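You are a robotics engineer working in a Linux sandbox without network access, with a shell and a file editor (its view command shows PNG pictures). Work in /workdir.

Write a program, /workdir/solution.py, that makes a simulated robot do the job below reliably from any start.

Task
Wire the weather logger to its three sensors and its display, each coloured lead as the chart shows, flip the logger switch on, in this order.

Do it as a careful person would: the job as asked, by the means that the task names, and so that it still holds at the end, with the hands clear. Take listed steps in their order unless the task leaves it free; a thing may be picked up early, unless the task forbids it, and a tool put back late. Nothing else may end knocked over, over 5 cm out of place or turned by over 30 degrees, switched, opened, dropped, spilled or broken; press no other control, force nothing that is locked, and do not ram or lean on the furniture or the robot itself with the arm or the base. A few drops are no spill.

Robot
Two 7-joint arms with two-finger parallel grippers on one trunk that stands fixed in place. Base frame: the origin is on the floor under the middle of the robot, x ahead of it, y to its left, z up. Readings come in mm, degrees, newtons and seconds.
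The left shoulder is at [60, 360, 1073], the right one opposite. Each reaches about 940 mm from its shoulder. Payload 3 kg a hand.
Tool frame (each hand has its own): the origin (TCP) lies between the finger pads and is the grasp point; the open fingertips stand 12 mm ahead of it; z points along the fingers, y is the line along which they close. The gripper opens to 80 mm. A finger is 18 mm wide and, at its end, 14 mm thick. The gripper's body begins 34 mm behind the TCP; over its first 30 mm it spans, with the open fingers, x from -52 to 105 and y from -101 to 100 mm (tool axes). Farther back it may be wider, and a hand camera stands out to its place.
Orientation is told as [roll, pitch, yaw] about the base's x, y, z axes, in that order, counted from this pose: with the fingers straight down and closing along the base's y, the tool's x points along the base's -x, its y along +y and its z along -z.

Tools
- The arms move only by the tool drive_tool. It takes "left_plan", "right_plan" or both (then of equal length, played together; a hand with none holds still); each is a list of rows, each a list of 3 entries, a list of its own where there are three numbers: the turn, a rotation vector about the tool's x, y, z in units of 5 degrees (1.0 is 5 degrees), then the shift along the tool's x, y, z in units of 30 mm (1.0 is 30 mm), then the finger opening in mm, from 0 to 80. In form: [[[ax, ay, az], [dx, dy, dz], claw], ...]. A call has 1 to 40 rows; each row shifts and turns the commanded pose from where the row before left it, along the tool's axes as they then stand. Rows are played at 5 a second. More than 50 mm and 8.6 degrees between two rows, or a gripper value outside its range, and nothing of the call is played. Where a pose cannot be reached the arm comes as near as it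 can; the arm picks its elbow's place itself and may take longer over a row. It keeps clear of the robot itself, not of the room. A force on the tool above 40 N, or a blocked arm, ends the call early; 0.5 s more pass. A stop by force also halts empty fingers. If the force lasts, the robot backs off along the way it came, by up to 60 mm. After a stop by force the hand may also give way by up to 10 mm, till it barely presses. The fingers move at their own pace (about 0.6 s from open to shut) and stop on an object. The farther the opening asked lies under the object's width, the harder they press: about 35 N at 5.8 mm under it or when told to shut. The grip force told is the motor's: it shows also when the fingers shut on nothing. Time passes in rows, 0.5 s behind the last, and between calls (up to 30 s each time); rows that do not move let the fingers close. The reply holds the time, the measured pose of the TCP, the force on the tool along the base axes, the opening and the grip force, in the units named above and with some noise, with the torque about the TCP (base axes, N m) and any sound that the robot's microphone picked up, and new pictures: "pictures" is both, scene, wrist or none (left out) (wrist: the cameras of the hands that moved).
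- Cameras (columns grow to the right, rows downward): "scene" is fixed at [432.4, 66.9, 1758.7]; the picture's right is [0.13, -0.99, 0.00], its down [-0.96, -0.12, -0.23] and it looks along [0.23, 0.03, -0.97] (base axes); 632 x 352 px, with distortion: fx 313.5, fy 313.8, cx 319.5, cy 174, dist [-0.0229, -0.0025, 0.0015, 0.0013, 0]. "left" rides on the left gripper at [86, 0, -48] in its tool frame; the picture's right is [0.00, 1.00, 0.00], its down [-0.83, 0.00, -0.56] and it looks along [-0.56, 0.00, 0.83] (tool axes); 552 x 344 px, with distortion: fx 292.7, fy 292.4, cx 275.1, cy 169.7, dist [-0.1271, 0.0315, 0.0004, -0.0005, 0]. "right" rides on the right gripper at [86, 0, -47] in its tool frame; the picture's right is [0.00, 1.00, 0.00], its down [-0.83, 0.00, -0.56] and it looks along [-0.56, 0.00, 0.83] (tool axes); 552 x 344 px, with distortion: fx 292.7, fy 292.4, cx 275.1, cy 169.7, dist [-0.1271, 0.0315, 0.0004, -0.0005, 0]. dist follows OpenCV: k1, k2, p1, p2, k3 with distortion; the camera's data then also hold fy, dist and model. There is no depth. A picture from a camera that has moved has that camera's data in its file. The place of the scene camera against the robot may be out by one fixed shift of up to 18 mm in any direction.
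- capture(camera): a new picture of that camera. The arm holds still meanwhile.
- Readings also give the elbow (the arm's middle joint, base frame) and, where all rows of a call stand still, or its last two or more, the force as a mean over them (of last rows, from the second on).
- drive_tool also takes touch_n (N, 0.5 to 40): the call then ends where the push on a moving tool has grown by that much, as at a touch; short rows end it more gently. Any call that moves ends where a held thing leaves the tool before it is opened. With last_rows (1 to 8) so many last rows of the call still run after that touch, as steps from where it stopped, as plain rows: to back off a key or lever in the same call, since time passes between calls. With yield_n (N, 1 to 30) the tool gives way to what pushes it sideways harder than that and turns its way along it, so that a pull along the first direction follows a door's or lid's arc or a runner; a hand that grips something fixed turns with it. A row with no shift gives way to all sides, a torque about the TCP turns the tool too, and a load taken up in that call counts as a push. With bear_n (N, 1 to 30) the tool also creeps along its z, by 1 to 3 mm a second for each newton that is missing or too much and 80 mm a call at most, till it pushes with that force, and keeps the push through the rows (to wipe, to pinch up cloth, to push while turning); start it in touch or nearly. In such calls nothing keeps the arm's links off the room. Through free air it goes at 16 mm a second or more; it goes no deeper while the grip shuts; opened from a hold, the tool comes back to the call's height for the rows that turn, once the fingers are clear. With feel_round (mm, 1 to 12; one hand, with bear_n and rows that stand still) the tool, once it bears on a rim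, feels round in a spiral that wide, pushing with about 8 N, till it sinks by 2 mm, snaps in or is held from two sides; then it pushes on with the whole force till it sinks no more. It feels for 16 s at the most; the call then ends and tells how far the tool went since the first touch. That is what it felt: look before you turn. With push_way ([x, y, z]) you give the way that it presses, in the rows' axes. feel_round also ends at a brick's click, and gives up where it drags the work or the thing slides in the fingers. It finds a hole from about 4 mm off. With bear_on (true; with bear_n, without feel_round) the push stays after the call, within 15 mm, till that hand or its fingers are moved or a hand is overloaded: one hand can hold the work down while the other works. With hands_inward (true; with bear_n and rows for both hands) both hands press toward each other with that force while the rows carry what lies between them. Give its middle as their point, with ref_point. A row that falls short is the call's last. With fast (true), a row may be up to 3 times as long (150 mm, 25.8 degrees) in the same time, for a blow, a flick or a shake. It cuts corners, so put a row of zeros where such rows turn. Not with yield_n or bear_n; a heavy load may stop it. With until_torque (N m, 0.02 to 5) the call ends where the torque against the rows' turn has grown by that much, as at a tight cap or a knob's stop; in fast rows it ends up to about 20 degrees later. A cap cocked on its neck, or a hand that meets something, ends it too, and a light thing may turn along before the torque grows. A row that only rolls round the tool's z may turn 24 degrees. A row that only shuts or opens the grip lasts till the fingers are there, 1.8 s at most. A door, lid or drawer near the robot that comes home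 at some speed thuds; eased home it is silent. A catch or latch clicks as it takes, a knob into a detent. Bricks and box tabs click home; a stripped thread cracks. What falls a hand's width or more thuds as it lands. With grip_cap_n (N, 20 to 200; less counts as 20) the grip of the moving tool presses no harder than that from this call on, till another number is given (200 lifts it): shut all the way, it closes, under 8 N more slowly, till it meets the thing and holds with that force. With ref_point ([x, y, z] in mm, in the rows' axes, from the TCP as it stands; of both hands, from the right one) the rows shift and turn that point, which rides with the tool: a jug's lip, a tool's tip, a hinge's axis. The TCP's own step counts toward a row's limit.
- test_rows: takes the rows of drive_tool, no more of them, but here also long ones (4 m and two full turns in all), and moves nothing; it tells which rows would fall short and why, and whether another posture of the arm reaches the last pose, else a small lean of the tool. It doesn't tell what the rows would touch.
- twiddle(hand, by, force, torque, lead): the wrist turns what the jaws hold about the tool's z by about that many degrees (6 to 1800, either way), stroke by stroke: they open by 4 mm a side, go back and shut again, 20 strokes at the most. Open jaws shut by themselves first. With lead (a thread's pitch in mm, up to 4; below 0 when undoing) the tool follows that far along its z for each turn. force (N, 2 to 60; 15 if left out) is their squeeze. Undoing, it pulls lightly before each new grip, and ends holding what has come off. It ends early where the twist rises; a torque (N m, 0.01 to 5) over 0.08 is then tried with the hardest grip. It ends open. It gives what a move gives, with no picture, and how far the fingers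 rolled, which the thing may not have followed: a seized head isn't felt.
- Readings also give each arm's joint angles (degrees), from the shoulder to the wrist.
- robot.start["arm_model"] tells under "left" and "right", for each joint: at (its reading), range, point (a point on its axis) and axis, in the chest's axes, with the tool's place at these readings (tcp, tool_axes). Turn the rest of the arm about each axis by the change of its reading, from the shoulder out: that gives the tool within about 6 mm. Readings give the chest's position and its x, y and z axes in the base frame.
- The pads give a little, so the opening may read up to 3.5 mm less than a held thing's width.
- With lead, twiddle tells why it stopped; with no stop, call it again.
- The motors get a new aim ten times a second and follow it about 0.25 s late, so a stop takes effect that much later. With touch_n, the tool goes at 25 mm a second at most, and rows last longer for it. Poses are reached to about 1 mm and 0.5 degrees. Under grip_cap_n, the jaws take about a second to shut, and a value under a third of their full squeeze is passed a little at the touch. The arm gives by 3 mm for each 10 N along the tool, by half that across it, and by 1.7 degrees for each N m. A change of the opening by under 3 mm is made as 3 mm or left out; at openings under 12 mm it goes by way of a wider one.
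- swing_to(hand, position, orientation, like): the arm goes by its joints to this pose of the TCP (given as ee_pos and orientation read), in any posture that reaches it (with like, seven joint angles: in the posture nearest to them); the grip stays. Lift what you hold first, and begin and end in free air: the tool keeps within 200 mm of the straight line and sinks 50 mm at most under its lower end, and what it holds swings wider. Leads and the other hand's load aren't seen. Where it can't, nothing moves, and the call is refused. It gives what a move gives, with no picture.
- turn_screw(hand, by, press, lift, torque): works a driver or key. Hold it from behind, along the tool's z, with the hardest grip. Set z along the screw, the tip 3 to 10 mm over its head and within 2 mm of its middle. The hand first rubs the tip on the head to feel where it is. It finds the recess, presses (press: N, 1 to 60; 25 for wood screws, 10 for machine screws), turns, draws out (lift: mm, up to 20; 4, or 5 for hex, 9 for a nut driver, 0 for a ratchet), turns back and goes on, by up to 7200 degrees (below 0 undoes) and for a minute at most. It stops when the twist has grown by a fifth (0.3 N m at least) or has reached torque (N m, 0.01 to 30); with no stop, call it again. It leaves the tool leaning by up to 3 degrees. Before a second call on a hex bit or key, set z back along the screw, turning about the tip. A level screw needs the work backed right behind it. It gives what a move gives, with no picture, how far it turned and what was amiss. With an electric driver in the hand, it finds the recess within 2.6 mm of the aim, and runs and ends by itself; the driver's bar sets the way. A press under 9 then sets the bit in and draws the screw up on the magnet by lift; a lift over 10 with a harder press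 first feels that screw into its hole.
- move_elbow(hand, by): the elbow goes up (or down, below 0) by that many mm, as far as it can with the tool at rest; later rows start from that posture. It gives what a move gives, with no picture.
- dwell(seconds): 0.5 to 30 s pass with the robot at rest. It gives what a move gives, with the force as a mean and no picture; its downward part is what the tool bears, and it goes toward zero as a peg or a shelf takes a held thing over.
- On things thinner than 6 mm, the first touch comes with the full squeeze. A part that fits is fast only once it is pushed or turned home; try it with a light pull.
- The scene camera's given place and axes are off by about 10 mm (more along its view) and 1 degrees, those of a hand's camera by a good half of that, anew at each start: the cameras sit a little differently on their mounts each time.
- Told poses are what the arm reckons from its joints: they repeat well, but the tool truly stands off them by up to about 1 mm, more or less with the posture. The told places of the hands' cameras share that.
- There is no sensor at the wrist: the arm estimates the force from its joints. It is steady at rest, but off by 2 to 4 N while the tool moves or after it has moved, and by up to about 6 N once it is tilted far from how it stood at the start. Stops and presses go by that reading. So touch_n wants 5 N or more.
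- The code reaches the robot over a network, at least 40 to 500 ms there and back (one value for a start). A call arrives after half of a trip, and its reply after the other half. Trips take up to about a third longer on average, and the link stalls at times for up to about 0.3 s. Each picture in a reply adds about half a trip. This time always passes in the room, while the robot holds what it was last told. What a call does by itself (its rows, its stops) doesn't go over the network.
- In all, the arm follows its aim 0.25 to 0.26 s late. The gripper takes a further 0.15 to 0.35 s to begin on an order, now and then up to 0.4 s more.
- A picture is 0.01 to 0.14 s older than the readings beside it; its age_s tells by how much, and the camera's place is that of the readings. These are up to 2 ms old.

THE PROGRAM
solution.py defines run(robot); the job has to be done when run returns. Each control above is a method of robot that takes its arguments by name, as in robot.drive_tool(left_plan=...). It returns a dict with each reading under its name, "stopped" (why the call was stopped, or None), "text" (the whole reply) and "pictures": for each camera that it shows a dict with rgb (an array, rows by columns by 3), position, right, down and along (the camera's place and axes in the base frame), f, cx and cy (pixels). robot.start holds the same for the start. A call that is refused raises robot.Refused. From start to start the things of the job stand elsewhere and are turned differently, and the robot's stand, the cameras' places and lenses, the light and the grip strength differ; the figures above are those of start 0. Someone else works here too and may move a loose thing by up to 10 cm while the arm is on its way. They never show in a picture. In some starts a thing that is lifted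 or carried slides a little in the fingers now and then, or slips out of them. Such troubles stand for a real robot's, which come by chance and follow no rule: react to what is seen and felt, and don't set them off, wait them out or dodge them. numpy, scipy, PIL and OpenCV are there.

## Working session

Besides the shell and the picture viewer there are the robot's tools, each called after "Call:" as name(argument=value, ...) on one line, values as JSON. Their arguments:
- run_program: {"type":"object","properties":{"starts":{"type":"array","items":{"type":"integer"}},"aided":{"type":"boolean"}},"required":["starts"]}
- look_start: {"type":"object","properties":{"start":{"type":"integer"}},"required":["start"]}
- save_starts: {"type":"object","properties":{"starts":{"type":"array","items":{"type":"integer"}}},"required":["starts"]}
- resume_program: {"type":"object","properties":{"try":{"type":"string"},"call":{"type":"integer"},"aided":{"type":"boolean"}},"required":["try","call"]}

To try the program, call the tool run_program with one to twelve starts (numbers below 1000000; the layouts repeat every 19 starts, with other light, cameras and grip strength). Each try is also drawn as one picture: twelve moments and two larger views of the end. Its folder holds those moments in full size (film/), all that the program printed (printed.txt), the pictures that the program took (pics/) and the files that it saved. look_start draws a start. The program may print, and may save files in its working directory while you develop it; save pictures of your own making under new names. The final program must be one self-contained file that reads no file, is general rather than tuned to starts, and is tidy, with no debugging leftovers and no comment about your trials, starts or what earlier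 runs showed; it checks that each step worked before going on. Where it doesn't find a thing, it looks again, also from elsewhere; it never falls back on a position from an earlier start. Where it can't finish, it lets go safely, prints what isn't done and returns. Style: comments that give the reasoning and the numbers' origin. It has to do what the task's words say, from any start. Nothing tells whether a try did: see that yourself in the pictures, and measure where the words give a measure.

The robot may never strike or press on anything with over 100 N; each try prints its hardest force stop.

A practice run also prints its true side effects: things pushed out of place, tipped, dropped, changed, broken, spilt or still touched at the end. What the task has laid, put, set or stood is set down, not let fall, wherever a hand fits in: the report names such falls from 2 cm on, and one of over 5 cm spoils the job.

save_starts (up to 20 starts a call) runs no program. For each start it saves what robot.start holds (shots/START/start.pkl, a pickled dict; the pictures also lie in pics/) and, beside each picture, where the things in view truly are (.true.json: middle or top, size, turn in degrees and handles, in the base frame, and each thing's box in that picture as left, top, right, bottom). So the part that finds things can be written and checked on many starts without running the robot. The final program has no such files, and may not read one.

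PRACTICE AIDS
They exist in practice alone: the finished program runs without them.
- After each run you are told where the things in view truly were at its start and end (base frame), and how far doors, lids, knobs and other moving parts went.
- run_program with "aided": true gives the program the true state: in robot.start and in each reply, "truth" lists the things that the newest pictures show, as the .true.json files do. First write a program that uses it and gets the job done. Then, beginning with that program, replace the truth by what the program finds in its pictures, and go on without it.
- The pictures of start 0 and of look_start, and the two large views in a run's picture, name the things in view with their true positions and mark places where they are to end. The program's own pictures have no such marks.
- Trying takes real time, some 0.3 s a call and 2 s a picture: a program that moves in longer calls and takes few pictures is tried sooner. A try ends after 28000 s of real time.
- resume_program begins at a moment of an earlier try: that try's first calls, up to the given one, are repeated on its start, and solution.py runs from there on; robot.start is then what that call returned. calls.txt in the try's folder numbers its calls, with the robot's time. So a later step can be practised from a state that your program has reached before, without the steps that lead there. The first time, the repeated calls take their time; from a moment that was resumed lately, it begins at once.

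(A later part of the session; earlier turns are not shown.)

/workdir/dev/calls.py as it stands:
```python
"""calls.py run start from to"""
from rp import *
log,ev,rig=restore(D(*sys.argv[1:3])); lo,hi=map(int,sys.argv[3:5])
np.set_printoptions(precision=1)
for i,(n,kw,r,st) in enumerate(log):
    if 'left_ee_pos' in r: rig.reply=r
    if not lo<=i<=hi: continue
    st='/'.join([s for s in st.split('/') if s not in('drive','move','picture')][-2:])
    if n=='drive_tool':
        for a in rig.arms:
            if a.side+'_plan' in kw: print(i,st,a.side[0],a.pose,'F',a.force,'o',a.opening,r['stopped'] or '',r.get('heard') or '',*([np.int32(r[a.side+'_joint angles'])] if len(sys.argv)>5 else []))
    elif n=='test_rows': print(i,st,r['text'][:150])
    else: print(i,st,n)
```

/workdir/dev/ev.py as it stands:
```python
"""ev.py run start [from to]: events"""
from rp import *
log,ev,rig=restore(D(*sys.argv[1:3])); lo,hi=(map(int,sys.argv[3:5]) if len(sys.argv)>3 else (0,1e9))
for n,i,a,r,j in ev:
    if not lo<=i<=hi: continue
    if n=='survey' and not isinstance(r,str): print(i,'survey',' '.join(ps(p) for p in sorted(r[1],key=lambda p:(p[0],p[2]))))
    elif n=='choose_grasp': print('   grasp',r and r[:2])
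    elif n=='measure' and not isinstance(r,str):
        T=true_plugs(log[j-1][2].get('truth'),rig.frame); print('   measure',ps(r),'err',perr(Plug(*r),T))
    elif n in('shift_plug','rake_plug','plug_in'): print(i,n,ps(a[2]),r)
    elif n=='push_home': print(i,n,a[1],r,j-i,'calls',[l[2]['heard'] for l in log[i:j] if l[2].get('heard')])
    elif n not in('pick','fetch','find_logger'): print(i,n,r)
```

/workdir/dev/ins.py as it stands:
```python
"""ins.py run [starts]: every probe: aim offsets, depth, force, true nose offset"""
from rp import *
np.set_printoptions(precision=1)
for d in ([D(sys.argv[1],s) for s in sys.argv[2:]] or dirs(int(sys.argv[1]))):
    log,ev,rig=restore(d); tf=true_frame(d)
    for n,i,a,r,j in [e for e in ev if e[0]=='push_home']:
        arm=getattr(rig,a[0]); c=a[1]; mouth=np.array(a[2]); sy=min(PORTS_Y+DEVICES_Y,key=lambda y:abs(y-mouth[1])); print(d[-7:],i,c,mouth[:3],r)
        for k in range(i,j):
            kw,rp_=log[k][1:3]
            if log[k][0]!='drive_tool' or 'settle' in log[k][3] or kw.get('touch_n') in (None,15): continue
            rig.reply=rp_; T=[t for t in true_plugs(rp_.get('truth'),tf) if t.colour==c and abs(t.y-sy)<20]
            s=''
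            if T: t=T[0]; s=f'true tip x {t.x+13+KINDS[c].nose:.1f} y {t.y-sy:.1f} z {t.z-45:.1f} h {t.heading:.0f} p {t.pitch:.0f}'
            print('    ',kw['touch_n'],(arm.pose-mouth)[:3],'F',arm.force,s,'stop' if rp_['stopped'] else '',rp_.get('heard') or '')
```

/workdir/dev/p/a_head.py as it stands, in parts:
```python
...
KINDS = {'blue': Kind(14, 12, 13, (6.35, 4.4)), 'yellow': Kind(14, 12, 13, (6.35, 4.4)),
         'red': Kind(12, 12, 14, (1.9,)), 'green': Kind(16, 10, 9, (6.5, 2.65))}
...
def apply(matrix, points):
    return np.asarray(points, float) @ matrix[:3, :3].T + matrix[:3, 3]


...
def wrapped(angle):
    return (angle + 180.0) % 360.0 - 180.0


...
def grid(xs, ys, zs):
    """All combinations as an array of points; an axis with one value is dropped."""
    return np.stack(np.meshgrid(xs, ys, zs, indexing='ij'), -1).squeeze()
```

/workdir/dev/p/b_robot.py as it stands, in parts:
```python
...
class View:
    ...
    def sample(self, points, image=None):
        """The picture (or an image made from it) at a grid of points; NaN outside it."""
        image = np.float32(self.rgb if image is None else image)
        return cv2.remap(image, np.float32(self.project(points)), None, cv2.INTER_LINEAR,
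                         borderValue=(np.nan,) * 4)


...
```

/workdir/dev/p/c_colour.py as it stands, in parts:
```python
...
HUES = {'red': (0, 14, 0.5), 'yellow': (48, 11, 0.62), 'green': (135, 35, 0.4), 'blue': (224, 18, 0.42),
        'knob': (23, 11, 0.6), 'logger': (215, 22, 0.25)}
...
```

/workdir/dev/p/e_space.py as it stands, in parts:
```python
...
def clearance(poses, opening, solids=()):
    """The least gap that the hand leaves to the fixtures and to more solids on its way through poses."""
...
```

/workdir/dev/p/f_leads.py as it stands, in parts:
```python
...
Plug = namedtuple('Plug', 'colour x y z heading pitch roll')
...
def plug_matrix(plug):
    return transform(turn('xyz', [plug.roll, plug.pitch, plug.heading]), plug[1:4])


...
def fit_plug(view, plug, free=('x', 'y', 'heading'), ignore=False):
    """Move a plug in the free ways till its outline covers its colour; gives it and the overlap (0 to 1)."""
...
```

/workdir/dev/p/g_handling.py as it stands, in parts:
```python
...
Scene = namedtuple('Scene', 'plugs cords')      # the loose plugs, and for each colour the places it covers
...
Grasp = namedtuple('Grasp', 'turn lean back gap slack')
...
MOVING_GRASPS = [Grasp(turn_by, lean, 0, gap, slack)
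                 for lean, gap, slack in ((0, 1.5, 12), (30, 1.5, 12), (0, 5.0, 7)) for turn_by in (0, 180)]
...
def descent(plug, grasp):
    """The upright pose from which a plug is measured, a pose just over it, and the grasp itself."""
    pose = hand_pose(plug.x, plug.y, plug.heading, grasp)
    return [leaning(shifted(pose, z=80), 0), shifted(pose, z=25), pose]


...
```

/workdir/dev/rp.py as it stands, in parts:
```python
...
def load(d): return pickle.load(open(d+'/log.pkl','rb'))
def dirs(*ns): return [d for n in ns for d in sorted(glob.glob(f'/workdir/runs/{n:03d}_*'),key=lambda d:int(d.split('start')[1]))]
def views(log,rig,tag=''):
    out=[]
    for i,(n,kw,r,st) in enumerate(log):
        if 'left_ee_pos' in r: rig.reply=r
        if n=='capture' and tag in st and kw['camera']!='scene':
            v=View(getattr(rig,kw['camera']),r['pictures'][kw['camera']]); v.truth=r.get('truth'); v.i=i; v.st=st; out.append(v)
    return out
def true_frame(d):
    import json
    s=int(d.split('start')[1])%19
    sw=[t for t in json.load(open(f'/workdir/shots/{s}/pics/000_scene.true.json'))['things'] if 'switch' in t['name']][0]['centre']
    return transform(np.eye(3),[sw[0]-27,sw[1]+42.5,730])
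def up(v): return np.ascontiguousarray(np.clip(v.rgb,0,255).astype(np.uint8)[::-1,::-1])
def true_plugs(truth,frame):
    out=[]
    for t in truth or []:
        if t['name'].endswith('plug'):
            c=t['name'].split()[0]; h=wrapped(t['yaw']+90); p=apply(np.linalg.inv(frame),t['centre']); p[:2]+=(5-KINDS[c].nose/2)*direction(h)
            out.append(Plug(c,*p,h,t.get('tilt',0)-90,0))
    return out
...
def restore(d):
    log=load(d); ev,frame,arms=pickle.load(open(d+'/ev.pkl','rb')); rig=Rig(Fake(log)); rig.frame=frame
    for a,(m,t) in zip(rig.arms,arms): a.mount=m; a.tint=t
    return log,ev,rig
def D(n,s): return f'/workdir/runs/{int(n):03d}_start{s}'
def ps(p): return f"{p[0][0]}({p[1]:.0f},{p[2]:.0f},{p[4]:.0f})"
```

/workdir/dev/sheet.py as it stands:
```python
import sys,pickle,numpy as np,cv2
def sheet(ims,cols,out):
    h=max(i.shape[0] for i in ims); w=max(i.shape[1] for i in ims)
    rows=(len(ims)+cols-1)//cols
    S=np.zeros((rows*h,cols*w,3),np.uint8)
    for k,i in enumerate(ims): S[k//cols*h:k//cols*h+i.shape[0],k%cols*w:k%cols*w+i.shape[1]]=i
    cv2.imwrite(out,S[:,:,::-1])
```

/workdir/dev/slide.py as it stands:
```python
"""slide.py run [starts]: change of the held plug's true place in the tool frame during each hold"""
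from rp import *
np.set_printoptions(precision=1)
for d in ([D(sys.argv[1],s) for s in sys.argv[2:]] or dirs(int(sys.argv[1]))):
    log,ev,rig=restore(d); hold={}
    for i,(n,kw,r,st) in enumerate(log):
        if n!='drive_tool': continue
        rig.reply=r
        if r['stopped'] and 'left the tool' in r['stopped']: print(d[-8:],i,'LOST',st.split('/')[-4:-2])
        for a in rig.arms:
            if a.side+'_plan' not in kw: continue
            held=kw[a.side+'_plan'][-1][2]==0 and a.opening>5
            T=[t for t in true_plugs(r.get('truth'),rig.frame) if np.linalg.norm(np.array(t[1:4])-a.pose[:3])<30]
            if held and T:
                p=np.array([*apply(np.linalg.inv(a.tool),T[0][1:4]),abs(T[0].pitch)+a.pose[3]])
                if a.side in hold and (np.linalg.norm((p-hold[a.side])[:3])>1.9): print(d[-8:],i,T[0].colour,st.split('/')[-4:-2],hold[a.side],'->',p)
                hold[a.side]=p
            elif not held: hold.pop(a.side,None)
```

```bash
cd /workdir
python3 dev/ev.py 12 21 2>&1 | cut -c1-170 | grep -v '^   grasp\|measure'; python3 dev/calls.py 12 21 395 425 | cut -c1-220
```

```text
45 survey b(-236,-221,-100) b(-172,176,80) g(-65,-189,-99) g(-64,209,86) r(-145,-109,-104) r(-54,283,71) y(-89,-80,-98) y(-13,311,77)
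56 shift_plug b(-172,176,80) True
70 survey b(-273,377,-86) b(-287,780,90) g(-65,-188,-99) g(-64,209,86) r(-145,-109,-104) r(-54,282,71) y(-89,-80,-98) y(-13,310,77)
81 shift_plug r(-54,282,71) False
81 rake_plug r(-54,282,71) True
88 survey b(-273,377,-86) b(-286,781,89) g(-65,-189,-98) g(-64,210,87) r(-145,-109,-104) r(-142,286,106) y(-89,-80,-98) y(-13,311,77)
99 shift_plug r(-142,286,106) True
112 survey b(-273,378,-86) b(-287,780,89) g(-65,-188,-99) g(-64,210,85) r(-204,378,-87) r(-222,778,89) y(-89,-80,-98) y(-13,311,77)
123 shift_plug g(-64,210,85) False
123 rake_plug g(-64,210,85) True
130 survey b(-273,377,-86) b(-286,780,89) g(-66,-189,-99) g(-137,190,125) r(-204,377,-87) r(-222,778,90) y(-90,-80,-98) y(-14,311,78)
141 shift_plug g(-137,190,125) True
155 survey b(-273,377,-86) b(-286,781,90) g(-88,384,-78) g(-156,781,87) r(-204,377,-87) r(-221,779,90) y(-89,-79,-97) y(-12,313,78)
166 shift_plug y(-12,313,78) False
166 rake_plug y(-12,313,78) False
166 survey b(-273,377,-86) b(-287,780,90) g(-88,384,-77) g(-157,780,89) r(-204,378,-87) r(-221,778,89) y(-12,314,77)
171 plug_in r(-204,378,-87) False
175 shift_plug r(-204,378,-87) True
188 survey b(-273,377,-86) b(-287,781,90) g(-88,384,-77) g(-157,781,89) r(-271,-62,-61) r(-264,324,81) y(-89,-79,-97) y(-12,314,78)
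199 plug_in r(-271,-62,-61) True
215 push_home red None 6 calls ['snap']
227 survey b(-273,378,-86) b(-287,781,90) g(-89,384,-76) g(-157,780,87) r(-267,130,117) y(-13,315,78)
232 plug_in r(-267,130,117) True
248 push_home red None 7 calls ['snap']
260 survey b(-273,377,-85) b(-286,780,89) g(-88,384,-76) g(-157,780,90) y(-12,314,78)
265 plug_in b(-273,377,-85) EXC no room for the fingers at the blue plug
271 survey b(-273,377,-86) b(-286,780,89) g(-88,384,-75) g(-157,780,89) y(-12,314,78)
276 plug_in b(-273,377,-86) True
293 push_home blue None 6 calls ['snap']
307 survey b(-281,344,119) g(-89,384,-76) g(-157,780,89) y(-13,314,78)
312 plug_in b(-281,344,119) True
327 push_home blue None 7 calls ['snap']
340 survey g(-89,384,-78) g(-157,781,89) y(-90,-79,-96) y(-13,314,78)
351 plug_in y(-90,-79,-96) False
351 shift_plug y(-90,-79,-96) False
351 rake_plug y(-90,-79,-96) True
358 survey g(-88,384,-77) g(-157,780,87) y(-143,-74,-121) y(-14,303,79)
369 plug_in y(-143,-74,-121) False
369 shift_plug y(-143,-74,-121) EXC the hand was stopped while carrying the yellow plug
385 survey EXC the left hand did not get to its place
391 survey EXC the left hand did not get to its place
397 survey EXC the left hand did not get to its place
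403 survey EXC the left hand did not get to its place
409 survey EXC the left hand did not get to its place
415 survey EXC the left hand did not get to its place
421 survey EXC the left hand did not get to its place
427 survey g(-89,384,-78) g(-157,780,87) y(-146,-41,-111) y(-6,334,73)
438 plug_in y(-146,-41,-111) True
455 push_home yellow None 7 calls ['snap']
395 attempt/rest l [-110.7  -18.1  174.9   12.6  -79.6] F [  8.7  -6.2 -14.9] o 12.6 stopped in row 2 (left hand): the force on the tool passed its limit at 49 N (the readings are from after the stop); the commanded pose
396 rest/swing swing_to
397 survey/travel l [-100.5    4.4  168.    12.7  -73.5] F [  8.7 -12.9 -13.4] o 8.1 stopped in row 2 (left hand): the force on the tool passed its limit at 57 N (the readings are from after the stop); the commanded pose
398 survey/travel l [-100.5    5.8  162.7   13.1  -71.9] F [ 5.  -6.5 -9.5] o 21.6 stopped in row 1 (left hand): the force on the tool changed by as much as was asked; the commanded pose now lies on the row's line, as fa
399 attempt/rest l [-96.9  -0.  174.2  14.1 -71. ] F [  8.8 -10.3 -13.8] o 21.3 stopped in row 2 (left hand): the force on the tool passed its limit at 53 N (the readings are from after the stop); the commanded pose is n
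400 attempt/rest l [-114.7   -5.6  164.8   15.   -70.7] F [ 11.5 -10.1 -13.1] o 20.7 stopped in row 3 (left hand): the force on the tool passed its limit at 54 N (the readings are from after the stop); the commanded pose
401 attempt/rest l [-108.    -9.4  175.1   16.1  -70.1] F [ 10.4  -7.2 -14. ] o 21.0 stopped in row 2 (left hand): the force on the tool passed its limit at 49 N (the readings are from after the stop); the commanded pose
402 rest/swing swing_to
403 survey/travel l [-98.4  10.5 168.2  15.7 -64.9] F [  9.5 -13.5 -14.5] o 21.6 stopped in row 2 (left hand): the force on the tool passed its limit at 54 N (the readings are from after the stop); the commanded pose is 
404 survey/travel l [-100.1   13.6  162.5   16.   -62.9] F [  7.3  -8.6 -10. ] o 21.9 stopped in row 1 (left hand): the force on the tool changed by as much as was asked; the commanded pose now lies on the row's line, as
405 attempt/rest l [-95.5   7.6 173.5  17.4 -62. ] F [  7.2  -7.7 -12.4] o 21.9 stopped in row 2 (left hand): the force on the tool passed its limit at 48 N (the readings are from after the stop); the commanded pose is n
406 attempt/rest l [-113.8    2.   164.5   18.2  -61.5] F [ 11.9  -8.6 -11.9] o 21.3 stopped in row 3 (left hand): the force on the tool passed its limit at 59 N (the readings are from after the stop); the commanded pose
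407 attempt/rest l [-107.    -3.7  175.6   19.1  -60.8] F [ 10.1  -8.6 -14.7] o 21.3 stopped in row 2 (left hand): the force on the tool passed its limit at 49 N (the readings are from after the stop); the commanded pose
408 rest/swing swing_to
409 survey/travel l [-96.8  16.3 168.4  18.6 -55.9] F [  7.4 -10.2 -10.7] o 22.2 stopped in row 2 (left hand): the force on the tool passed its limit at 50 N (the readings are from after the stop); the commanded pose is 
410 survey/travel l [-98.5  19.4 163.1  18.8 -54.1] F [ 4.4 -8.6 -9.1] o 22.2 stopped in row 1 (left hand): the force on the tool changed by as much as was asked; the commanded pose now lies on the row's line, as far alo
411 attempt/rest l [-95.8  13.9 173.7  19.6 -53.7] F [  8.  -13.4 -14.8] o 22.2 stopped in row 2 (left hand): the force on the tool passed its limit at 55 N (the readings are from after the stop); the commanded pose is n
412 attempt/rest l [-112.3    8.1  167.2   20.7  -52.8] F [ 11.7 -11.  -15.7] o 21.6 stopped in row 2 (left hand): the force on the tool passed its limit at 57 N (the readings are from after the stop); the commanded pose
413 attempt/rest l [-109.3    3.7  173.4   20.9  -52.3] F [ 12.3  -8.7 -15.7] o 21.6 stopped in row 2 (left hand): the force on the tool passed its limit at 61 N (the readings are from after the stop); the commanded pose
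414 rest/swing swing_to
415 survey/travel l [-98.9  21.9 167.5  20.7 -47.7] F [  9.8 -13.4 -13.3] o 22.8 stopped in row 2 (left hand): the force on the tool passed its limit at 55 N (the readings are from after the stop); the commanded pose is 
416 survey/travel l [-99.9  24.3 162.6  20.9 -46.5] F [ 6.5 -8.6 -9.8] o 22.8 stopped in row 1 (left hand): the force on the tool changed by as much as was asked; the commanded pose now lies on the row's line, as far alo
417 attempt/rest l [-96.2  16.8 174.8  21.9 -45.8] F [  8.6 -10.2 -13.2] o 22.5 stopped in row 2 (left hand): the force on the tool passed its limit at 48 N (the readings are from after the stop); the commanded pose is n
418 attempt/rest l [-116.1   11.5  164.2   22.8  -45. ] F [ 10.4  -7.4 -11.9] o 22.2 stopped in row 3 (left hand): the force on the tool passed its limit at 57 N (the readings are from after the stop); the commanded pose
419 attempt/rest l [-111.2    6.6  175.3   23.4  -44.5] F [ 12.3 -10.7 -17. ] o 22.2 stopped in row 2 (left hand): the force on the tool passed its limit at 65 N (the readings are from after the stop); the commanded pose
420 rest/swing swing_to
421 survey/travel l [-98.9  25.2 167.8  22.9 -41.1] F [  6.3  -9.4 -12. ] o 23.1 stopped in row 2 (left hand): the force on the tool passed its limit at 48 N (the readings are from after the stop); the commanded pose is 
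422 survey/travel l [-99.6  26.7 164.8  22.7 -40.2] F [ 5.7 -9.8 -9.5] o 22.8 stopped in row 1 (left hand): the force on the tool changed by as much as was asked; the commanded pose now lies on the row's line, as far alo
423 attempt/rest l [-99.9  25.  180.   23.2 -39.8] F [-1.5  3.  -0.1] o 22.2 stopped in row 2 (left hand): the force on the tool passed its limit at 46 N (the readings are from after the stop); the commanded pose is now 
424 attempt/rest l [-174.7   23.6  178.9   23.   -40.2] F [-0.3  0.4  0.9] o 22.2  
425 attempt/rest l [-174.5   22.6  224.6   23.   -40.2] F [-0.3  0.8 -0.2] o 22.2  
```

View /workdir/runs/012_start21/film.png

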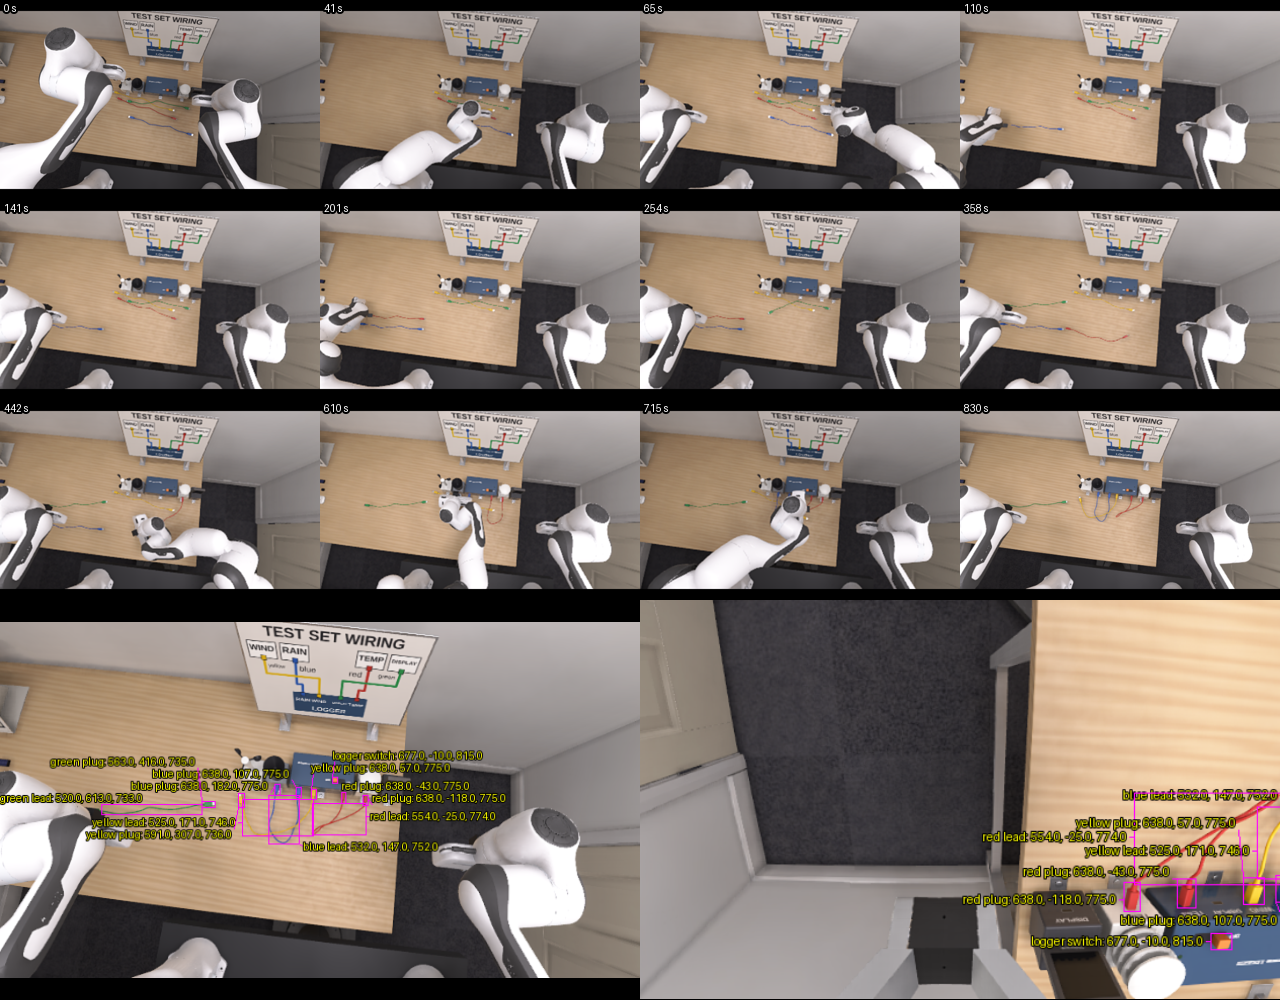

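```bash
cd /workdir; for s in 19 25; do echo == $s; python3 dev/ev.py 12 $s 2>&1 | cut -c1-170 | grep -v '^   grasp\|measure [a-z]('| head -24; done
```

```text
== 19
52 survey b(-204,-139,-92) b(-185,263,88) g(-73,-111,-97) g(-22,288,82) r(-153,-215,-84) r(-202,186,102) y(-108,-225,-90) y(-101,174,89)
63 shift_plug b(-185,263,88) True
77 survey b(-309,386,-124) b(-286,778,93) g(-72,-110,-97) g(-22,288,82) r(-255,140,-83) r(-184,429,-14) y(-107,-226,-92) y(-101,174,90)
88 shift_plug r(-184,429,-14) True
101 survey b(-235,363,-83) b(-285,760,90) g(-72,-110,-95) g(-22,288,81) r(-250,382,-94) r(-223,778,91) y(-108,-225,-90) y(-100,174,89)
118 shift_plug y(-100,174,89) False
118 rake_plug y(-100,174,89) True
125 survey b(-235,363,-83) b(-285,760,91) g(-72,-110,-96) g(-22,289,83) r(-250,381,-94) r(-222,778,90) y(-107,-224,88) y(-142,170,106)
136 shift_plug y(-142,170,106) True
149 survey b(-235,363,-83) b(-285,761,91) g(-72,-110,-97) g(-22,288,82) r(-251,384,-93) r(-222,779,91) y(-150,380,-89) y(-156,780,88)
160 shift_plug g(-22,288,82) False
160 rake_plug g(-22,288,82) True
167 survey b(-235,362,-82) b(-285,761,91) g(-72,-110,-94) g(-141,274,121) r(-251,384,-94) r(-223,778,91) y(-150,380,-87) y(-157,780,88)
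172 shift_plug g(-141,274,121) EXC the hand was stopped while carrying the green plug
187 survey b(-234,362,-82) b(-285,760,91) g(-107,290,-88) g(-103,693,88) r(-250,385,-94) r(-223,778,91) y(-150,380,-88) y(-157,780,89)
192 survey b(-235,363,-82) b(-285,761,91) g(-108,290,-89) g(-103,693,88) r(-251,384,-94) r(-222,778,91) y(-150,380,-88) y(-157,780,88)
197 plug_in r(-251,384,-94) False
197 shift_plug r(-251,384,-94) False
197 rake_plug r(-251,384,-94) False
197 survey b(-234,362,-82) b(-285,760,91) g(-108,290,-87) g(-103,693,88) r(-250,385,-94) r(-223,778,91) y(-150,381,-89) y(-157,779,88)
202 plug_in r(-250,385,-94) False
202 shift_plug r(-250,385,-94) False
202 rake_plug r(-250,385,-94) False
202 survey b(-234,363,-82) b(-285,760,91) g(-107,291,-88) g(-103,693,88) r(-251,384,-93) r(-222,778,91) y(-156,780,88)
== 25
46 survey b(-221,-192,-96) b(-173,209,81) g(-64,-218,-90) g(-61,186,89) r(-108,-233,-89) r(-136,165,91) y(-48,-141,-76) y(-92,253,87)
51 shift_plug b(-173,209,81) True
64 survey b(-268,376,-85) b(-285,777,89) g(-65,-217,-88) g(-61,185,90) r(-109,-233,-89) r(-136,165,90) y(-48,-141,-76) y(-92,254,87)
69 shift_plug r(-136,165,90) True
83 survey b(-268,377,-86) b(-284,776,89) g(-64,-217,-88) g(-61,186,89) r(-200,381,-86) r(-218,777,89) y(-48,-141,-76) y(-91,254,87)
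88 shift_plug y(-91,254,87) False
88 rake_plug y(-91,254,87) True
95 survey b(-268,376,-86) b(-285,776,89) g(-65,-218,-89) g(-61,185,89) r(-200,381,-86) r(-219,777,90) y(-48,-141,-76) y(-140,249,109)
100 shift_plug y(-140,249,109) True
114 survey b(-267,377,-85) b(-284,777,90) g(-70,-106,-88) g(-106,294,105) r(-200,380,-86) r(-218,777,89) y(-106,382,-80) y(-154,778,89)
119 shift_plug g(-106,294,105) True
133 survey b(-268,377,-86) b(-284,777,89) g(-82,376,-86) g(-89,778,89) r(-201,380,-86) r(-218,777,89) y(-106,391,-68) y(-154,784,88)
138 survey b(-267,376,-86) b(-284,777,90) g(-81,376,-87) g(-89,779,87) r(-201,380,-86) r(-218,777,90) y(-106,391,-68) y(-154,784,87)
143 plug_in r(-201,380,-86) False
147 shift_plug r(-201,380,-86) EXC the red plug is not where it was
149 measure EXC the red plug is not where it was
151 survey b(-268,376,-85) b(-284,777,89) g(-82,376,-87) g(-89,778,89) r(-200,381,-86) r(-218,777,89) y(-107,391,-68) y(-154,784,87)
156 plug_in r(-200,381,-86) False
160 shift_plug r(-200,381,-86) EXC the red plug is not where it was
162 measure EXC the red plug is not where it was
164 survey b(-268,377,-85) b(-285,777,90) g(-82,376,-88) g(-90,778,89) r(-201,379,-86) r(-219,778,90) y(-107,391,-68) y(-155,784,88)
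169 plug_in r(-201,379,-86) False
173 shift_plug r(-201,379,-86) EXC the red plug is not where it was
175 measure EXC the red plug is not where it was
```

```bash
cd /workdir; for s in 29 30; do echo == $s; python3 dev/ev.py 12 $s 0 260 2>&1 | cut -c1-170 | grep -v '^   grasp\|measure [a-z]('| head -26; done; python3 dev/ev.py 12 23 | grep -B3 -A2 EXC | cut -c1-170 | head -12; python3 dev/slide.py 12
```

```text
== 29
46 survey b(-211,-206,-88) b(-222,196,90) g(-40,-95,-89) g(-10,309,82) r(-148,-232,-94) r(-124,169,87) y(-45,-173,-84) y(-80,227,95)
51 shift_plug b(-222,196,90) True
64 survey b(-271,377,-86) b(-285,778,89) g(-41,-95,-90) g(-12,302,83) r(-148,-232,-94) r(-124,169,87) y(-46,-173,-85) y(-80,227,94)
69 shift_plug r(-124,169,87) True
82 survey b(-271,377,-86) b(-285,778,90) g(-40,-95,-90) g(-11,302,82) r(-207,376,-87) r(-221,777,89) y(-46,-173,-84) y(-80,227,94)
87 shift_plug y(-80,227,94) False
87 rake_plug y(-80,227,94) True
94 survey b(-271,377,-86) b(-285,778,89) g(-40,-94,-92) g(-12,301,80) r(-207,376,-86) r(-221,777,90) y(-45,-173,-83) y(-138,212,118)
99 shift_plug y(-138,212,118) True
113 survey b(-271,377,-86) b(-285,778,90) g(-40,-95,-91) g(-12,301,83) r(-207,376,-87) r(-221,776,90) y(-137,377,-85) y(-156,775,89)
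118 shift_plug g(-12,301,83) False
118 rake_plug g(-12,301,83) False
118 survey b(-271,377,-86) b(-285,778,90) g(-41,-95,-89) g(-12,301,82) r(-207,376,-87) r(-221,777,89) y(-137,377,-86) y(-155,775,88)
123 plug_in r(-207,376,-87) False
127 shift_plug r(-207,376,-87) True
140 survey b(-271,377,-86) b(-285,778,89) g(-40,-95,-92) g(-12,301,83) r(-271,-61,-61) r(-262,323,80) y(-137,377,-87) y(-155,776,89)
151 plug_in r(-271,-61,-61) True
167 push_home red None 5 calls ['snap']
178 survey b(-271,376,-86) b(-285,777,90) g(-40,-95,-89) g(-11,301,82) r(-271,128,117) y(-136,376,-85) y(-156,775,89)
183 plug_in r(-271,128,117) True
199 push_home red None 3 calls ['snap']
207 survey b(-271,376,-86) b(-285,778,90) g(-40,-95,-88) g(-12,302,83) y(-137,377,-86) y(-155,776,88)
212 plug_in b(-271,376,-86) True
229 push_home blue None 7 calls ['snap']
242 survey b(-284,341,120) g(-40,-96,-88) g(-12,302,82) y(-137,377,-87) y(-156,775,88)
247 plug_in b(-284,341,120) True
== 30
46 survey b(-187,-233,-87) b(-212,168,93) g(-45,-200,-99) g(-48,200,92) r(-114,-236,-85) r(-157,163,96) y(-15,-102,-86) y(-9,298,88)
57 shift_plug b(-212,168,93) True
70 survey b(-266,378,-85) b(-285,779,90) g(-45,-200,-99) g(-48,200,93) r(-114,-237,-85) r(-157,163,96) y(-15,-103,-85) y(-9,299,90)
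81 shift_plug r(-157,163,96) True
94 survey b(-267,377,-85) b(-285,779,90) g(-46,-200,-99) g(-49,200,90) r(-203,376,-88) r(-219,777,90) y(-16,-102,-84) y(-9,299,89)
105 shift_plug g(-49,200,90) False
105 rake_plug g(-49,200,90) True
113 survey b(-266,378,-85) b(-285,780,89) g(-45,-200,-97) g(-123,172,134) r(-203,377,-87) r(-218,778,90) y(-15,-103,-86) y(-9,299,90)
124 shift_plug g(-123,172,134) True
138 survey b(-266,379,-85) b(-285,780,90) g(-137,380,-109) g(-155,779,90) r(-203,378,-87) r(-219,778,90) y(-103,170,-78) y(2,423,-19)
143 shift_plug y(2,423,-19) True
156 survey b(-266,379,-85) b(-285,779,89) g(-159,378,-104) g(-155,772,103) r(-204,376,-87) r(-219,777,90) y(-106,396,-85) y(-91,770,104)
161 survey b(-266,378,-85) b(-284,780,90) g(-159,377,-103) g(-154,773,104) r(-203,377,-87) r(-218,778,90) y(-105,396,-84) y(-90,770,104)
166 plug_in r(-203,377,-87) False
170 shift_plug r(-203,377,-87) True
185 survey b(-266,377,-85) b(-285,780,89) g(-160,377,-106) g(-155,772,103) r(-270,-63,-61) r(-257,324,79) y(-106,395,-87) y(-91,770,104)
196 plug_in r(-270,-63,-61) True
212 push_home red None 3 calls ['snap']
221 survey b(-266,379,-85) b(-284,779,90) g(-159,378,-104) g(-154,773,103) r(-268,128,117) y(-105,396,-85) y(-90,770,105)
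226 plug_in r(-268,128,117) EXC the red plug did not go into its socket
242 push_home red EXC the red plug did not go into its socket 89 calls []
   measure b(-280,345,120) err [-0.33  0.67 -0.62 -0.09]
292 push_home blue None 7 calls ['snap']
305 survey g(-108,380,-92) g(-91,783,88) y(-146,382,-87) y(-156,783,89)
310 plug_in y(-146,382,-87) EXC no room for the fingers at the yellow plug
   grasp ['left', [0, 32, 8, 1.4, 12]]
   measure y(-145,379,-89) err [-0.48 -0.78 -0.62 -1.21]
314 survey g(-108,379,-91) g(-92,782,88) y(-146,381,-88) y(-156,782,89)
319 plug_in y(-146,381,-88) EXC no room for the fingers at the yellow plug
   grasp ['left', [0, 32, 8, 1.4, 12]]
   measure y(-145,379,-89) err [-0.73 -0.67 -0.62 -1.21]
323 survey g(-108,379,-91) g(-92,782,89) y(-146,381,-87) y(-156,782,89)
328 plug_in y(-146,381,-87) EXC no room for the fingers at the yellow plug
_start19 179 yellow ['shift_plug', 'carry'] [-1.2  0.4  7.9 -0.1] -> [ 0.3  7.4 28.6 -0.1]
_start19 180 green ['shift_plug', 'carry'] [ 0.3  7.4 28.6 -0.1] -> [-1.4  0.7  7.8  0.2]
_start21 64 blue ['shift_plug', 'carry'] [-1.   0.5  6.7 -0.4] -> [-0.1 -0.2  8.5  6. ]
_start21 461 yellow ['plug_in', 'push_home'] [-3.5 -0.4 16.6 32.8] -> [-2.7  0.6 14.8 30.8]
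_start23 137 yellow ['shift_plug', 'carry'] [-0.1 -0.2  7.7 -0.1] -> [ 1.8  4.6 29.3  0.1]
_start23 138 green ['shift_plug', 'carry'] [ 1.8  4.6 29.3  0.1] -> [-0.7 -0.1  7.7  0.1]
_start23 189 red ['plug_in', 'carry'] [-3.3  0.5 13.3 31.9] -> [-2.1 -0.1 14.7 31.8]
_start23 383 yellow ['plug_in', 'carry'] [-2.6 -0.3 13.3 32. ] -> [-0.9  0.7 14.  32. ]
_start23 434 green ['plug_in', 'carry'] [-2.6 -0.6 13.1 31.8] -> [-0.5 -1.  13.5 31.9]
_start29 164 red ['plug_in', 'carry'] [-2.   0.6 14.1 32.1] -> [-2.7  1.2 12.3 32. ]
_start30 239 red ['plug_in', 'carry'] [-2.2 -0.1 13.1 23. ] -> [-3.2 -0.5 11.1 41.1]
```

```bash
cd /workdir; python3 dev/calls.py 12 19 176 186 j | cut -c1-260; echo; python3 dev/calls.py 12 30 228 246 | cut -c1-150; python3 dev/ins.py 12 30 | sed -n 4,12p; python3 dev/ev.py 12 29 360 400 | cut -c1-150;
```

```text
176 shift_plug/pick l [-138.8  274.1   14.3    0.1  120.1] F [0.3 2.1 1. ] o 27.9   [-123  -49  130  127   70   38   74]
177 pick/grip l [-138.7  274.1   14.3   -0.1  120.1] F [0.7 1.3 1.5] o 15.2   [-123  -49  130  127   70   37   74]
178 shift_plug/carry l [-141.4  273.4   34.4   -0.1  120.6] F [1.4 1.3 0.1] o 15.2   [-120  -47  127  129   68   38   76]
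179 shift_plug/carry l [-140.6  379.7   36.1   -0.1   90.1] F [-2.6  0.4 -0.1] o 15.2   [-134  -46  129  127   65   38   35]
180 shift_plug/carry l [-98.9 693.8  36.3   0.2  89.7] F [-0.2  0.6  0.5] o 15.2   [-163  -98   95   88   98   84   17]
181 shift_plug/carry l [-99.1 694.   36.4   0.3  89.7] F [-0.3  0.6  0.4] o 15.2   [-163  -98   95   88   98   84   17]
182 attempt/put_down l [-100.8  692.9   15.     0.3   89.7] F [ 1.3 -0.6  0.9] o 15.2   [-163  -99   96   87   99   82   17]
183 put_down/grip l [-100.9  692.9   15.     0.2   89.7] F [ 0.6 -0.3  1.3] o 24.2   [-163  -99   96   88   99   82   17]
184 attempt/put_down l [-99.5 694.9  44.6   0.3  89.7] F [ 1.  -0.   1.3] o 24.2   [-163  -97   95   88   97   84   17]
185 attempt/rest l [-239.3  501.1  320.7  -14.9   -0.1] F [ 0.7 -0.6  1.7] o 24.2   [-124  -70   73  122   50   97  -71]
186 rest/swing swing_to

228 measure/look capture
229 plug_in/pick r [-263.3  122.9   41.4   32.1  117.6] F [2.  1.1 3.4] o 23.9  
230 plug_in/pick r [-264.2  122.2   16.4   31.8  117. ] F [2.4 0.2 4.7] o 23.9  
231 pick/settle r [-264.   123.3   16.7   31.8  117. ] F [ 1.9 -0.1  3.9] o 23.9  
232 pick/settle r [-263.8  122.9   16.8   31.8  117. ] F [ 1.7 -0.1  3.9] o 23.9  
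233 pick/settle r [-263.2  122.1   16.3   32.5  116.9] F [0.5 0.6 2.9] o 23.9  
234 pick/settle r [-264.3  123.1   16.    31.8  117. ] F [0.6 0.3 3.3] o 23.9  
235 pick/grip r [-264.4  123.1   16.    31.8  117. ] F [0.5 0.3 3.3] o 11.0  
236 plug_in/carry r [-263.8  120.8   38.2   31.9  117. ] F [-1.1  1.9  1.6] o 11.0  
237 plug_in/carry r [-263.5  120.4   55.3    0.3  116.7] F [1.8 2.  1.2] o 11.0  
238 plug_in/carry r [-228.   -73.6   55.4   -0.     0.2] F [1.4 2.2 1.6] o 11.0  
239 plug_in/carry r [-87.4 -75.3  55.   32.1   0.2] F [-0.3  3.   1.4] o 11.0  
240 plug_in/carry r [-47.4 -74.2  54.4  32.2  -0.1] F [-1.4  0.8  2.3] o 11.0  
241 plug_in/look capture
242 plug_in/push_home r [-39.4 -75.3  54.6  31.6   0.1] F [-2.7  2.   2.7] o 11.0  
243 push_home/settle r [-39.2 -74.4  55.8  32.2  -0.2] F [-1.1  1.2  1.7] o 11.0  
244 push_home/settle r [-38.1 -74.5  54.7  32.1   0.1] F [-0.7  1.4  1.4] o 11.0  
245 push_home/settle r [-39.8 -74.2  54.2  31.8  -0.1] F [-0.1  1.4  1.7] o 11.0  
246 push_home/settle r [-38.2 -74.7  55.5  31.9  -0.1] F [-1.2  1.5  0.8] o 11.0  
start30 242 red [-35.  -74.6  54.8] EXC the red plug did not go into its socket
     8 [0.1 0.2 0.4] F [-1.3  1.1  0.8] true tip x 0.0 y -0.5 z 2.0 h 0 p 9 stop 
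     8 [-0.   0.6  1.8] F [-0.2  2.3 -0.5] true tip x 0.0 y -0.5 z 3.0 h 0 p 9 stop 
     8 [-0.1  0.5 -1.5] F [-2.2  1.6  1.1] true tip x 0.0 y -0.5 z 0.0 h 0 p 10 stop 
     8 [-0.2  1.2  0.5] F [-0.9  1.7  1.4] true tip x 0.0 y 0.5 z 1.0 h 0 p 9 stop 
     8 [-0.1 -1.1 -0. ] F [-2.7  1.5  2.8] true tip x 0.0 y -1.5 z 1.0 h 0 p 9 stop 
     8 [-0.1 -0.1  2.9] F [-1.3  3.6  0.7] true tip x 0.0 y -0.5 z 4.0 h 0 p 10 stop 
     8 [ 1.   0.4 -3.6] F [-1.3  3.7  0.1] true tip x 1.0 y -0.5 z -3.0 h 0 p 9 stop 
     8 [-0.1  2.1  1.4] F [-0.5  3.5  0.9] true tip x 0.0 y 1.5 z 2.0 h 0 p 9 stop 
364 survey g(-41,-95,-90) g(-11,301,82)
369 plug_in g(-41,-95,-90) False
   grasp None
369 shift_plug g(-41,-95,-90) False
   grasp None
369 rake_plug g(-41,-95,-90) EXC the hand touched something at the green plug
   measure g(-40,-98,-94) err [ 0.52  0.26 -0.22 -0.17]
378 survey g(-41,-95,-88) g(-12,301,83)
383 plug_in g(-41,-95,-88) False
   grasp None
383 shift_plug g(-41,-95,-88) False
   grasp None
383 rake_plug g(-41,-95,-88) EXC the hand touched something at the green plug
   measure g(-40,-98,-94) err [ 0.51  0.33 -0.22 -0.07]
392 survey g(-41,-94,-88) g(-12,302,83)
397 plug_in g(-41,-94,-88) False
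   grasp None
397 shift_plug g(-41,-94,-88) False
   grasp None
397 rake_plug g(-41,-94,-88) EXC the hand touched something at the green plug
   measure g(-40,-98,-94) err [ 0.4   0.51 -0.22  0.02]
```

```bash
cd /workdir; cat >> dev/rp.py <<'E'
def tile(ims,n):
    ims=list(ims)+[0*ims[0]]*(-len(ims)%n); return np.vstack([np.hstack(ims[i:i+n]) for i in range(0,len(ims),n)])
def save(ims,n,name='a',k=1): cv2.imwrite(f'/workdir/dev/{name}.png',cv2.resize(tile(ims,n),None,fx=k,fy=k,interpolation=cv2.INTER_AREA)[...,::-1])
def view_at(run,s,i):
    log,ev,rig=restore(D(run,s)); return [v for v in views(log,rig) if v.i>=i][0]
E
cat > dev/pic.py <<'E'
"""pic.py run:start:call ... -> dev/a.png (first capture at/after call)"""
from rp import *
save([up(view_at(*map(int,a.split(':')))) for a in sys.argv[1:]],2 if len(sys.argv)>2 else 1)
E
python3 dev/pic.py 12:25:149 12:30:227 12:30:241 12:19:192; python3 - <<'E'
import sys; sys.path.insert(0,'dev')
from rp import *
v=view_at(12,25,149); print(fit_plug(v,Plug('red',-201,380,6,-86,0,0)), v.opening, v.lens, v.arm.mount)
E
```

```text
(Plug(colour='red', x=np.float64(-201.5247317809236), y=np.float64(380.6702223331987), z=6, heading=np.float64(-86.81735005102607), pitch=0, roll=0), np.float64(0.6463768115942029)) 24.0 [[292.7   0.  275.1]
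 [  0.  292.4 169.7]
 [  0.    0.    1. ]] [[  0.    -0.82  -0.57  85.98]
 [  1.     0.     0.    -0.77]
 [ -0.    -0.57   0.82 -47.26]
 [  0.     0.     0.     1.  ]]
```

View /workdir/dev/a.png

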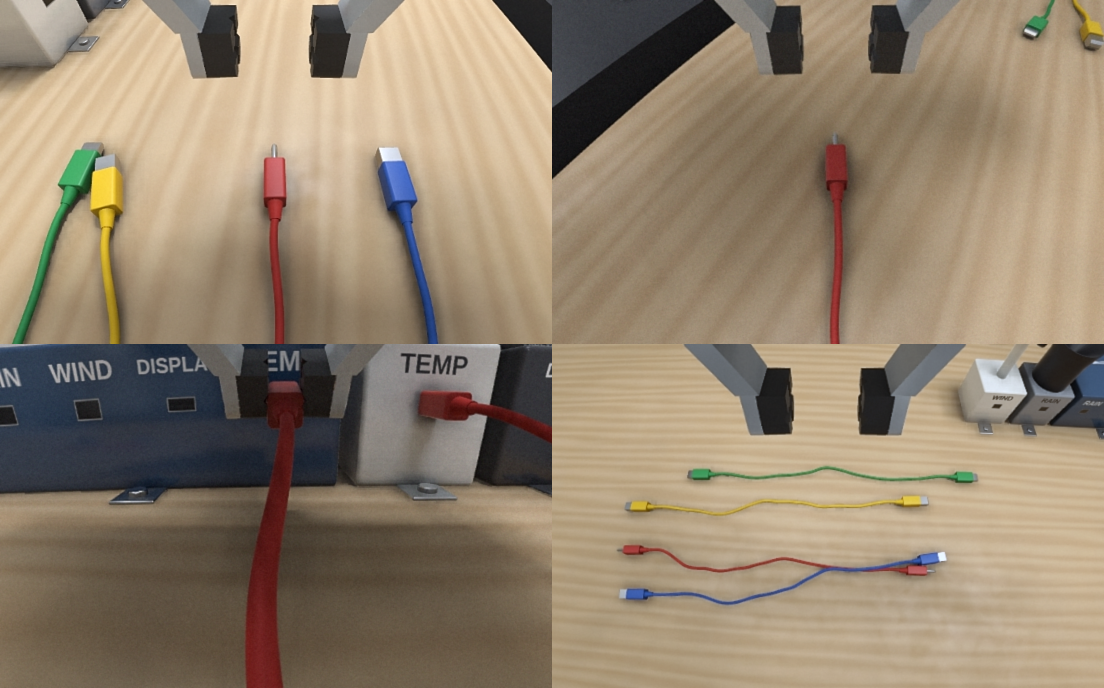

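```bash
cd /workdir
python3 - <<'E'
import sys; sys.path.insert(0,'dev')
from rp import *
import json
log,ev,rig=restore(D(12,30))
for i in range(228,240):
    print(i,[(t['centre'],t.get('tilt')) for t in log[i][2].get('truth',[]) if t['name']=='red plug' and t['centre'][0]<600],end='; ')
print()
E_=Scene([],{c:np.zeros((0,3)) for c in KINDS})
for s in range(19):
    th=json.load(open(f'shots/{s}/pics/000_scene.true.json'))['things']; T=true_plugs(th,true_frame(f'start{s}'))
    out=[]
    for c in KINDS:
        P=sorted([t for t in T if t.colour==c],key=lambda t:t.y)
        if P and P[-1].y>0 and P[-1].x>-62: out.append(ps(P[-1])+ps(P[0]))
    print(s,true_frame(f'start{s}')[:2,3],out)
for p in [Plug('yellow',-12,313,6,78,0,0),Plug('green',-12,301,5,83,0,0),Plug('green',-22,288,5,83,0,0),Plug('green',-20,270,5,90,0,0)]:
    for g in MOVING_GRASPS[:4]+[Grasp(180,20,0,1.5,12),Grasp(0,-20,0,1.5,12),Grasp(180,33,0,1.5,12)]:
        d=descent(p,g); print(ps(p),g[:2],[round(clearance([q],26),1) for q in d],end=' | ')
    print()
E
```

```text
228 [([381.0, 163.0, 736.0], 90)]; 229 [([381.0, 163.0, 736.0], 90)]; 230 [([381.0, 163.0, 736.0], 90)]; 231 [([381.0, 163.0, 736.0], 90)]; 232 [([381.0, 163.0, 736.0], 90)]; 233 [([381.0, 163.0, 736.0], 90)]; 234 [([381.0, 163.0, 736.0], 90)]; 235 [([381.0, 163.0, 736.0], 90)]; 236 [([381.0, 161.0, 758.0], 90)]; 237 [([385.0, 155.0, 772.0], 59)]; 238 [([426.0, -42.0, 772.0], 67)]; 239 [([573.0, -44.0, 777.0], 99)]; 
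0 [700.   82.5] ['g(-21,288,83)g(-71,-113,-97)']
1 [650.   32.5] ['g(-53,186,89)g(-62,-218,-91)']
2 [650.   32.5] ['y(-11,312,80)y(-89,-82,-97)', 'r(-53,284,72)r(-146,-110,-103)']
3 [650.   32.5] ['g(-52,220,90)g(-52,-184,-90)']
4 [750.  -17.5] ['y(-58,293,83)y(-108,-108,-97)', 'g(-60,204,89)g(-66,-200,-91)']
5 [650.  -67.5] ['g(-46,228,88)g(-57,-175,-92)']
6 [650.  -67.5] []
7 [750.   82.5] []
8 [650.   32.5] []
9 [650.   82.5] ['g(-46,170,87)g(-65,-234,-93)']
10 [650.   32.5] ['g(-12,304,83)g(-41,-98,-94)']
11 [650.   32.5] ['y(-10,300,90)y(-15,-104,-85)', 'g(-49,200,91)g(-45,-200,-99)']
12 [650.   32.5] ['g(-50,159,90)g(-48,-245,-90)']
13 [650.   32.5] ['g(-58,211,90)g(-62,-193,-90)']
14 [650.  -67.5] ['g(-55,199,90)g(-54,-205,-90)']
15 [650.   32.5] ['y(-16,327,85)y(-36,-76,-93)', 'g(-46,242,89)g(-54,-161,-91)']
16 [650.  -67.5] []
17 [650.   32.5] ['g(-50,250,88)g(-63,-154,-92)']
18 [650.   32.5] []
y(-12,313,78) (0, 0) [np.float64(0.0), np.float64(0.0), np.float64(0.0)] | y(-12,313,78) (180, 0) [np.float64(0.0), np.float64(0.0), np.float64(0.0)] | y(-12,313,78) (0, 30) [np.float64(0.0), np.float64(0.0), np.float64(0.0)] | y(-12,313,78) (180, 30) [np.float64(0.0), np.float64(27.9), np.float64(23.3)] | y(-12,313,78) (180, 20) [np.float64(0.0), np.float64(19.1), np.float64(11.9)] | y(-12,313,78) (0, -20) [np.float64(0.0), np.float64(0.0), np.float64(9.2)] | y(-12,313,78) (180, 33) [np.float64(0.0), np.float64(27.6), np.float64(26.9)] | 
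g(-12,301,83) (0, 0) [np.float64(0.0), np.float64(0.0), np.float64(0.0)] | g(-12,301,83) (180, 0) [np.float64(0.0), np.float64(0.0), np.float64(0.0)] | g(-12,301,83) (0, 30) [np.float64(0.0), np.float64(0.0), np.float64(0.0)] | g(-12,301,83) (180, 30) [np.float64(0.0), np.float64(18.0), np.float64(13.3)] | g(-12,301,83) (180, 20) [np.float64(0.0), np.float64(10.9), np.float64(1.9)] | g(-12,301,83) (0, -20) [np.float64(0.0), np.float64(0.0), np.float64(6.9)] | g(-12,301,83) (180, 33) [np.float64(0.0), np.float64(17.7), np.float64(16.9)] | 
g(-22,288,83) (0, 0) [np.float64(0.0), np.float64(0.0), np.float64(0.0)] | g(-22,288,83) (180, 0) [np.float64(0.0), np.float64(0.0), np.float64(0.0)] | g(-22,288,83) (0, 30) [np.float64(0.0), np.float64(0.0), np.float64(0.0)] | g(-22,288,83) (180, 30) [np.float64(0.0), np.float64(5.0), np.float64(5.0)] | g(-22,288,83) (180, 20) [np.float64(0.0), np.float64(0.0), np.float64(4.3)] | g(-22,288,83) (0, -20) [np.float64(0.0), np.float64(0.0), np.float64(3.3)] | g(-22,288,83) (180, 33) [np.float64(0.0), np.float64(4.7), np.float64(4.7)] | 
g(-20,270,90) (0, 0) [np.float64(0.0), np.float64(0.0), np.float64(0.0)] | g(-20,270,90) (180, 0) [np.float64(0.0), np.float64(0.0), np.float64(0.0)] | g(-20,270,90) (0, 30) [np.float64(0.0), np.float64(0.0), np.float64(0.0)] | g(-20,270,90) (180, 30) [np.float64(0.0), np.float64(0.0), np.float64(0.0)] | g(-20,270,90) (180, 20) [np.float64(0.0), np.float64(0.0), np.float64(0.0)] | g(-20,270,90) (0, -20) [np.float64(0.0), np.float64(0.0), np.float64(0.0)] | g(-20,270,90) (180, 33) [np.float64(0.0), np.float64(0.0), np.float64(0.0)] | 
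```

```bash
cd /workdir; cat > dev/col.py <<'E'
"""col.py runs: hue/sat of plug tops and of the wood in close pictures"""
from rp import *
R={c:[] for c in KINDS}; W=[]
for d in dirs(*map(int,sys.argv[1:])):
    log,ev,rig=restore(d); V={v.i:v for v in views(log,rig,'measure')}
    for e in ev:
        if e[0]!='measure' or e[1] not in V: continue
        v=V[e[1]]; p=Plug(*e[2][1]); q,o=fit_plug(v,p)
        hsv=lambda a:cv2.cvtColor(np.nan_to_num(a)/255,cv2.COLOR_RGB2HSV)
        t=hsv(v.sample(apply(plug_matrix(q),grid(np.linspace(-9,9,10),np.linspace(-3,3,5),[KINDS[p.colour].height/2]))))
        R[p.colour].append([np.median(wrapped(t[...,0]-HUES[p.colour][0]))+HUES[p.colour][0],np.median(t[...,1]),np.median(t[...,2]),o])
        w=hsv(v.sample(grid(np.arange(-400,-40,3.),np.arange(-250,800,3.),[0]))); w=w[(w[...,2]>.15)&(abs(w[...,0]-30)<15)]
        if len(w)>500: W.append([*np.percentile(w[:,0],[2,50,95]),*np.percentile(w[:,1],[2,50,95])])
for c in R: print(c,'hue sat val overlap: min',np.min(R[c],0),'p10',np.percentile(R[c],10,0),'max',np.max(R[c],0))
print('wood',np.min(W,0),np.max(W,0))
E
python3 dev/col.py 11 12
```

```text
blue hue sat val overlap: min [221.35   0.53   0.4    0.94] p10 [221.72   0.57   0.48   0.95] max [224.12   0.72   0.7    0.97]
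yellow hue sat val overlap: min [44.65  0.61  0.48  0.73] p10 [45.54  0.63  0.52  0.83] max [48.3   0.83  0.8   0.96]
red hue sat val overlap: min [-2.02  0.47  0.38  0.61] p10 [-1.83  0.48  0.44  0.64] max [2.33 0.71 0.77 0.97]
green hue sat val overlap: min [136.07   0.43   0.24   0.71] p10 [137.58   0.49   0.31   0.88] max [141.83   0.62   0.56   0.96]
wood [22.2  33.76 35.77  0.02  0.26  0.3 ] [33.22 36.23 39.81  0.27  0.32  0.38]
```

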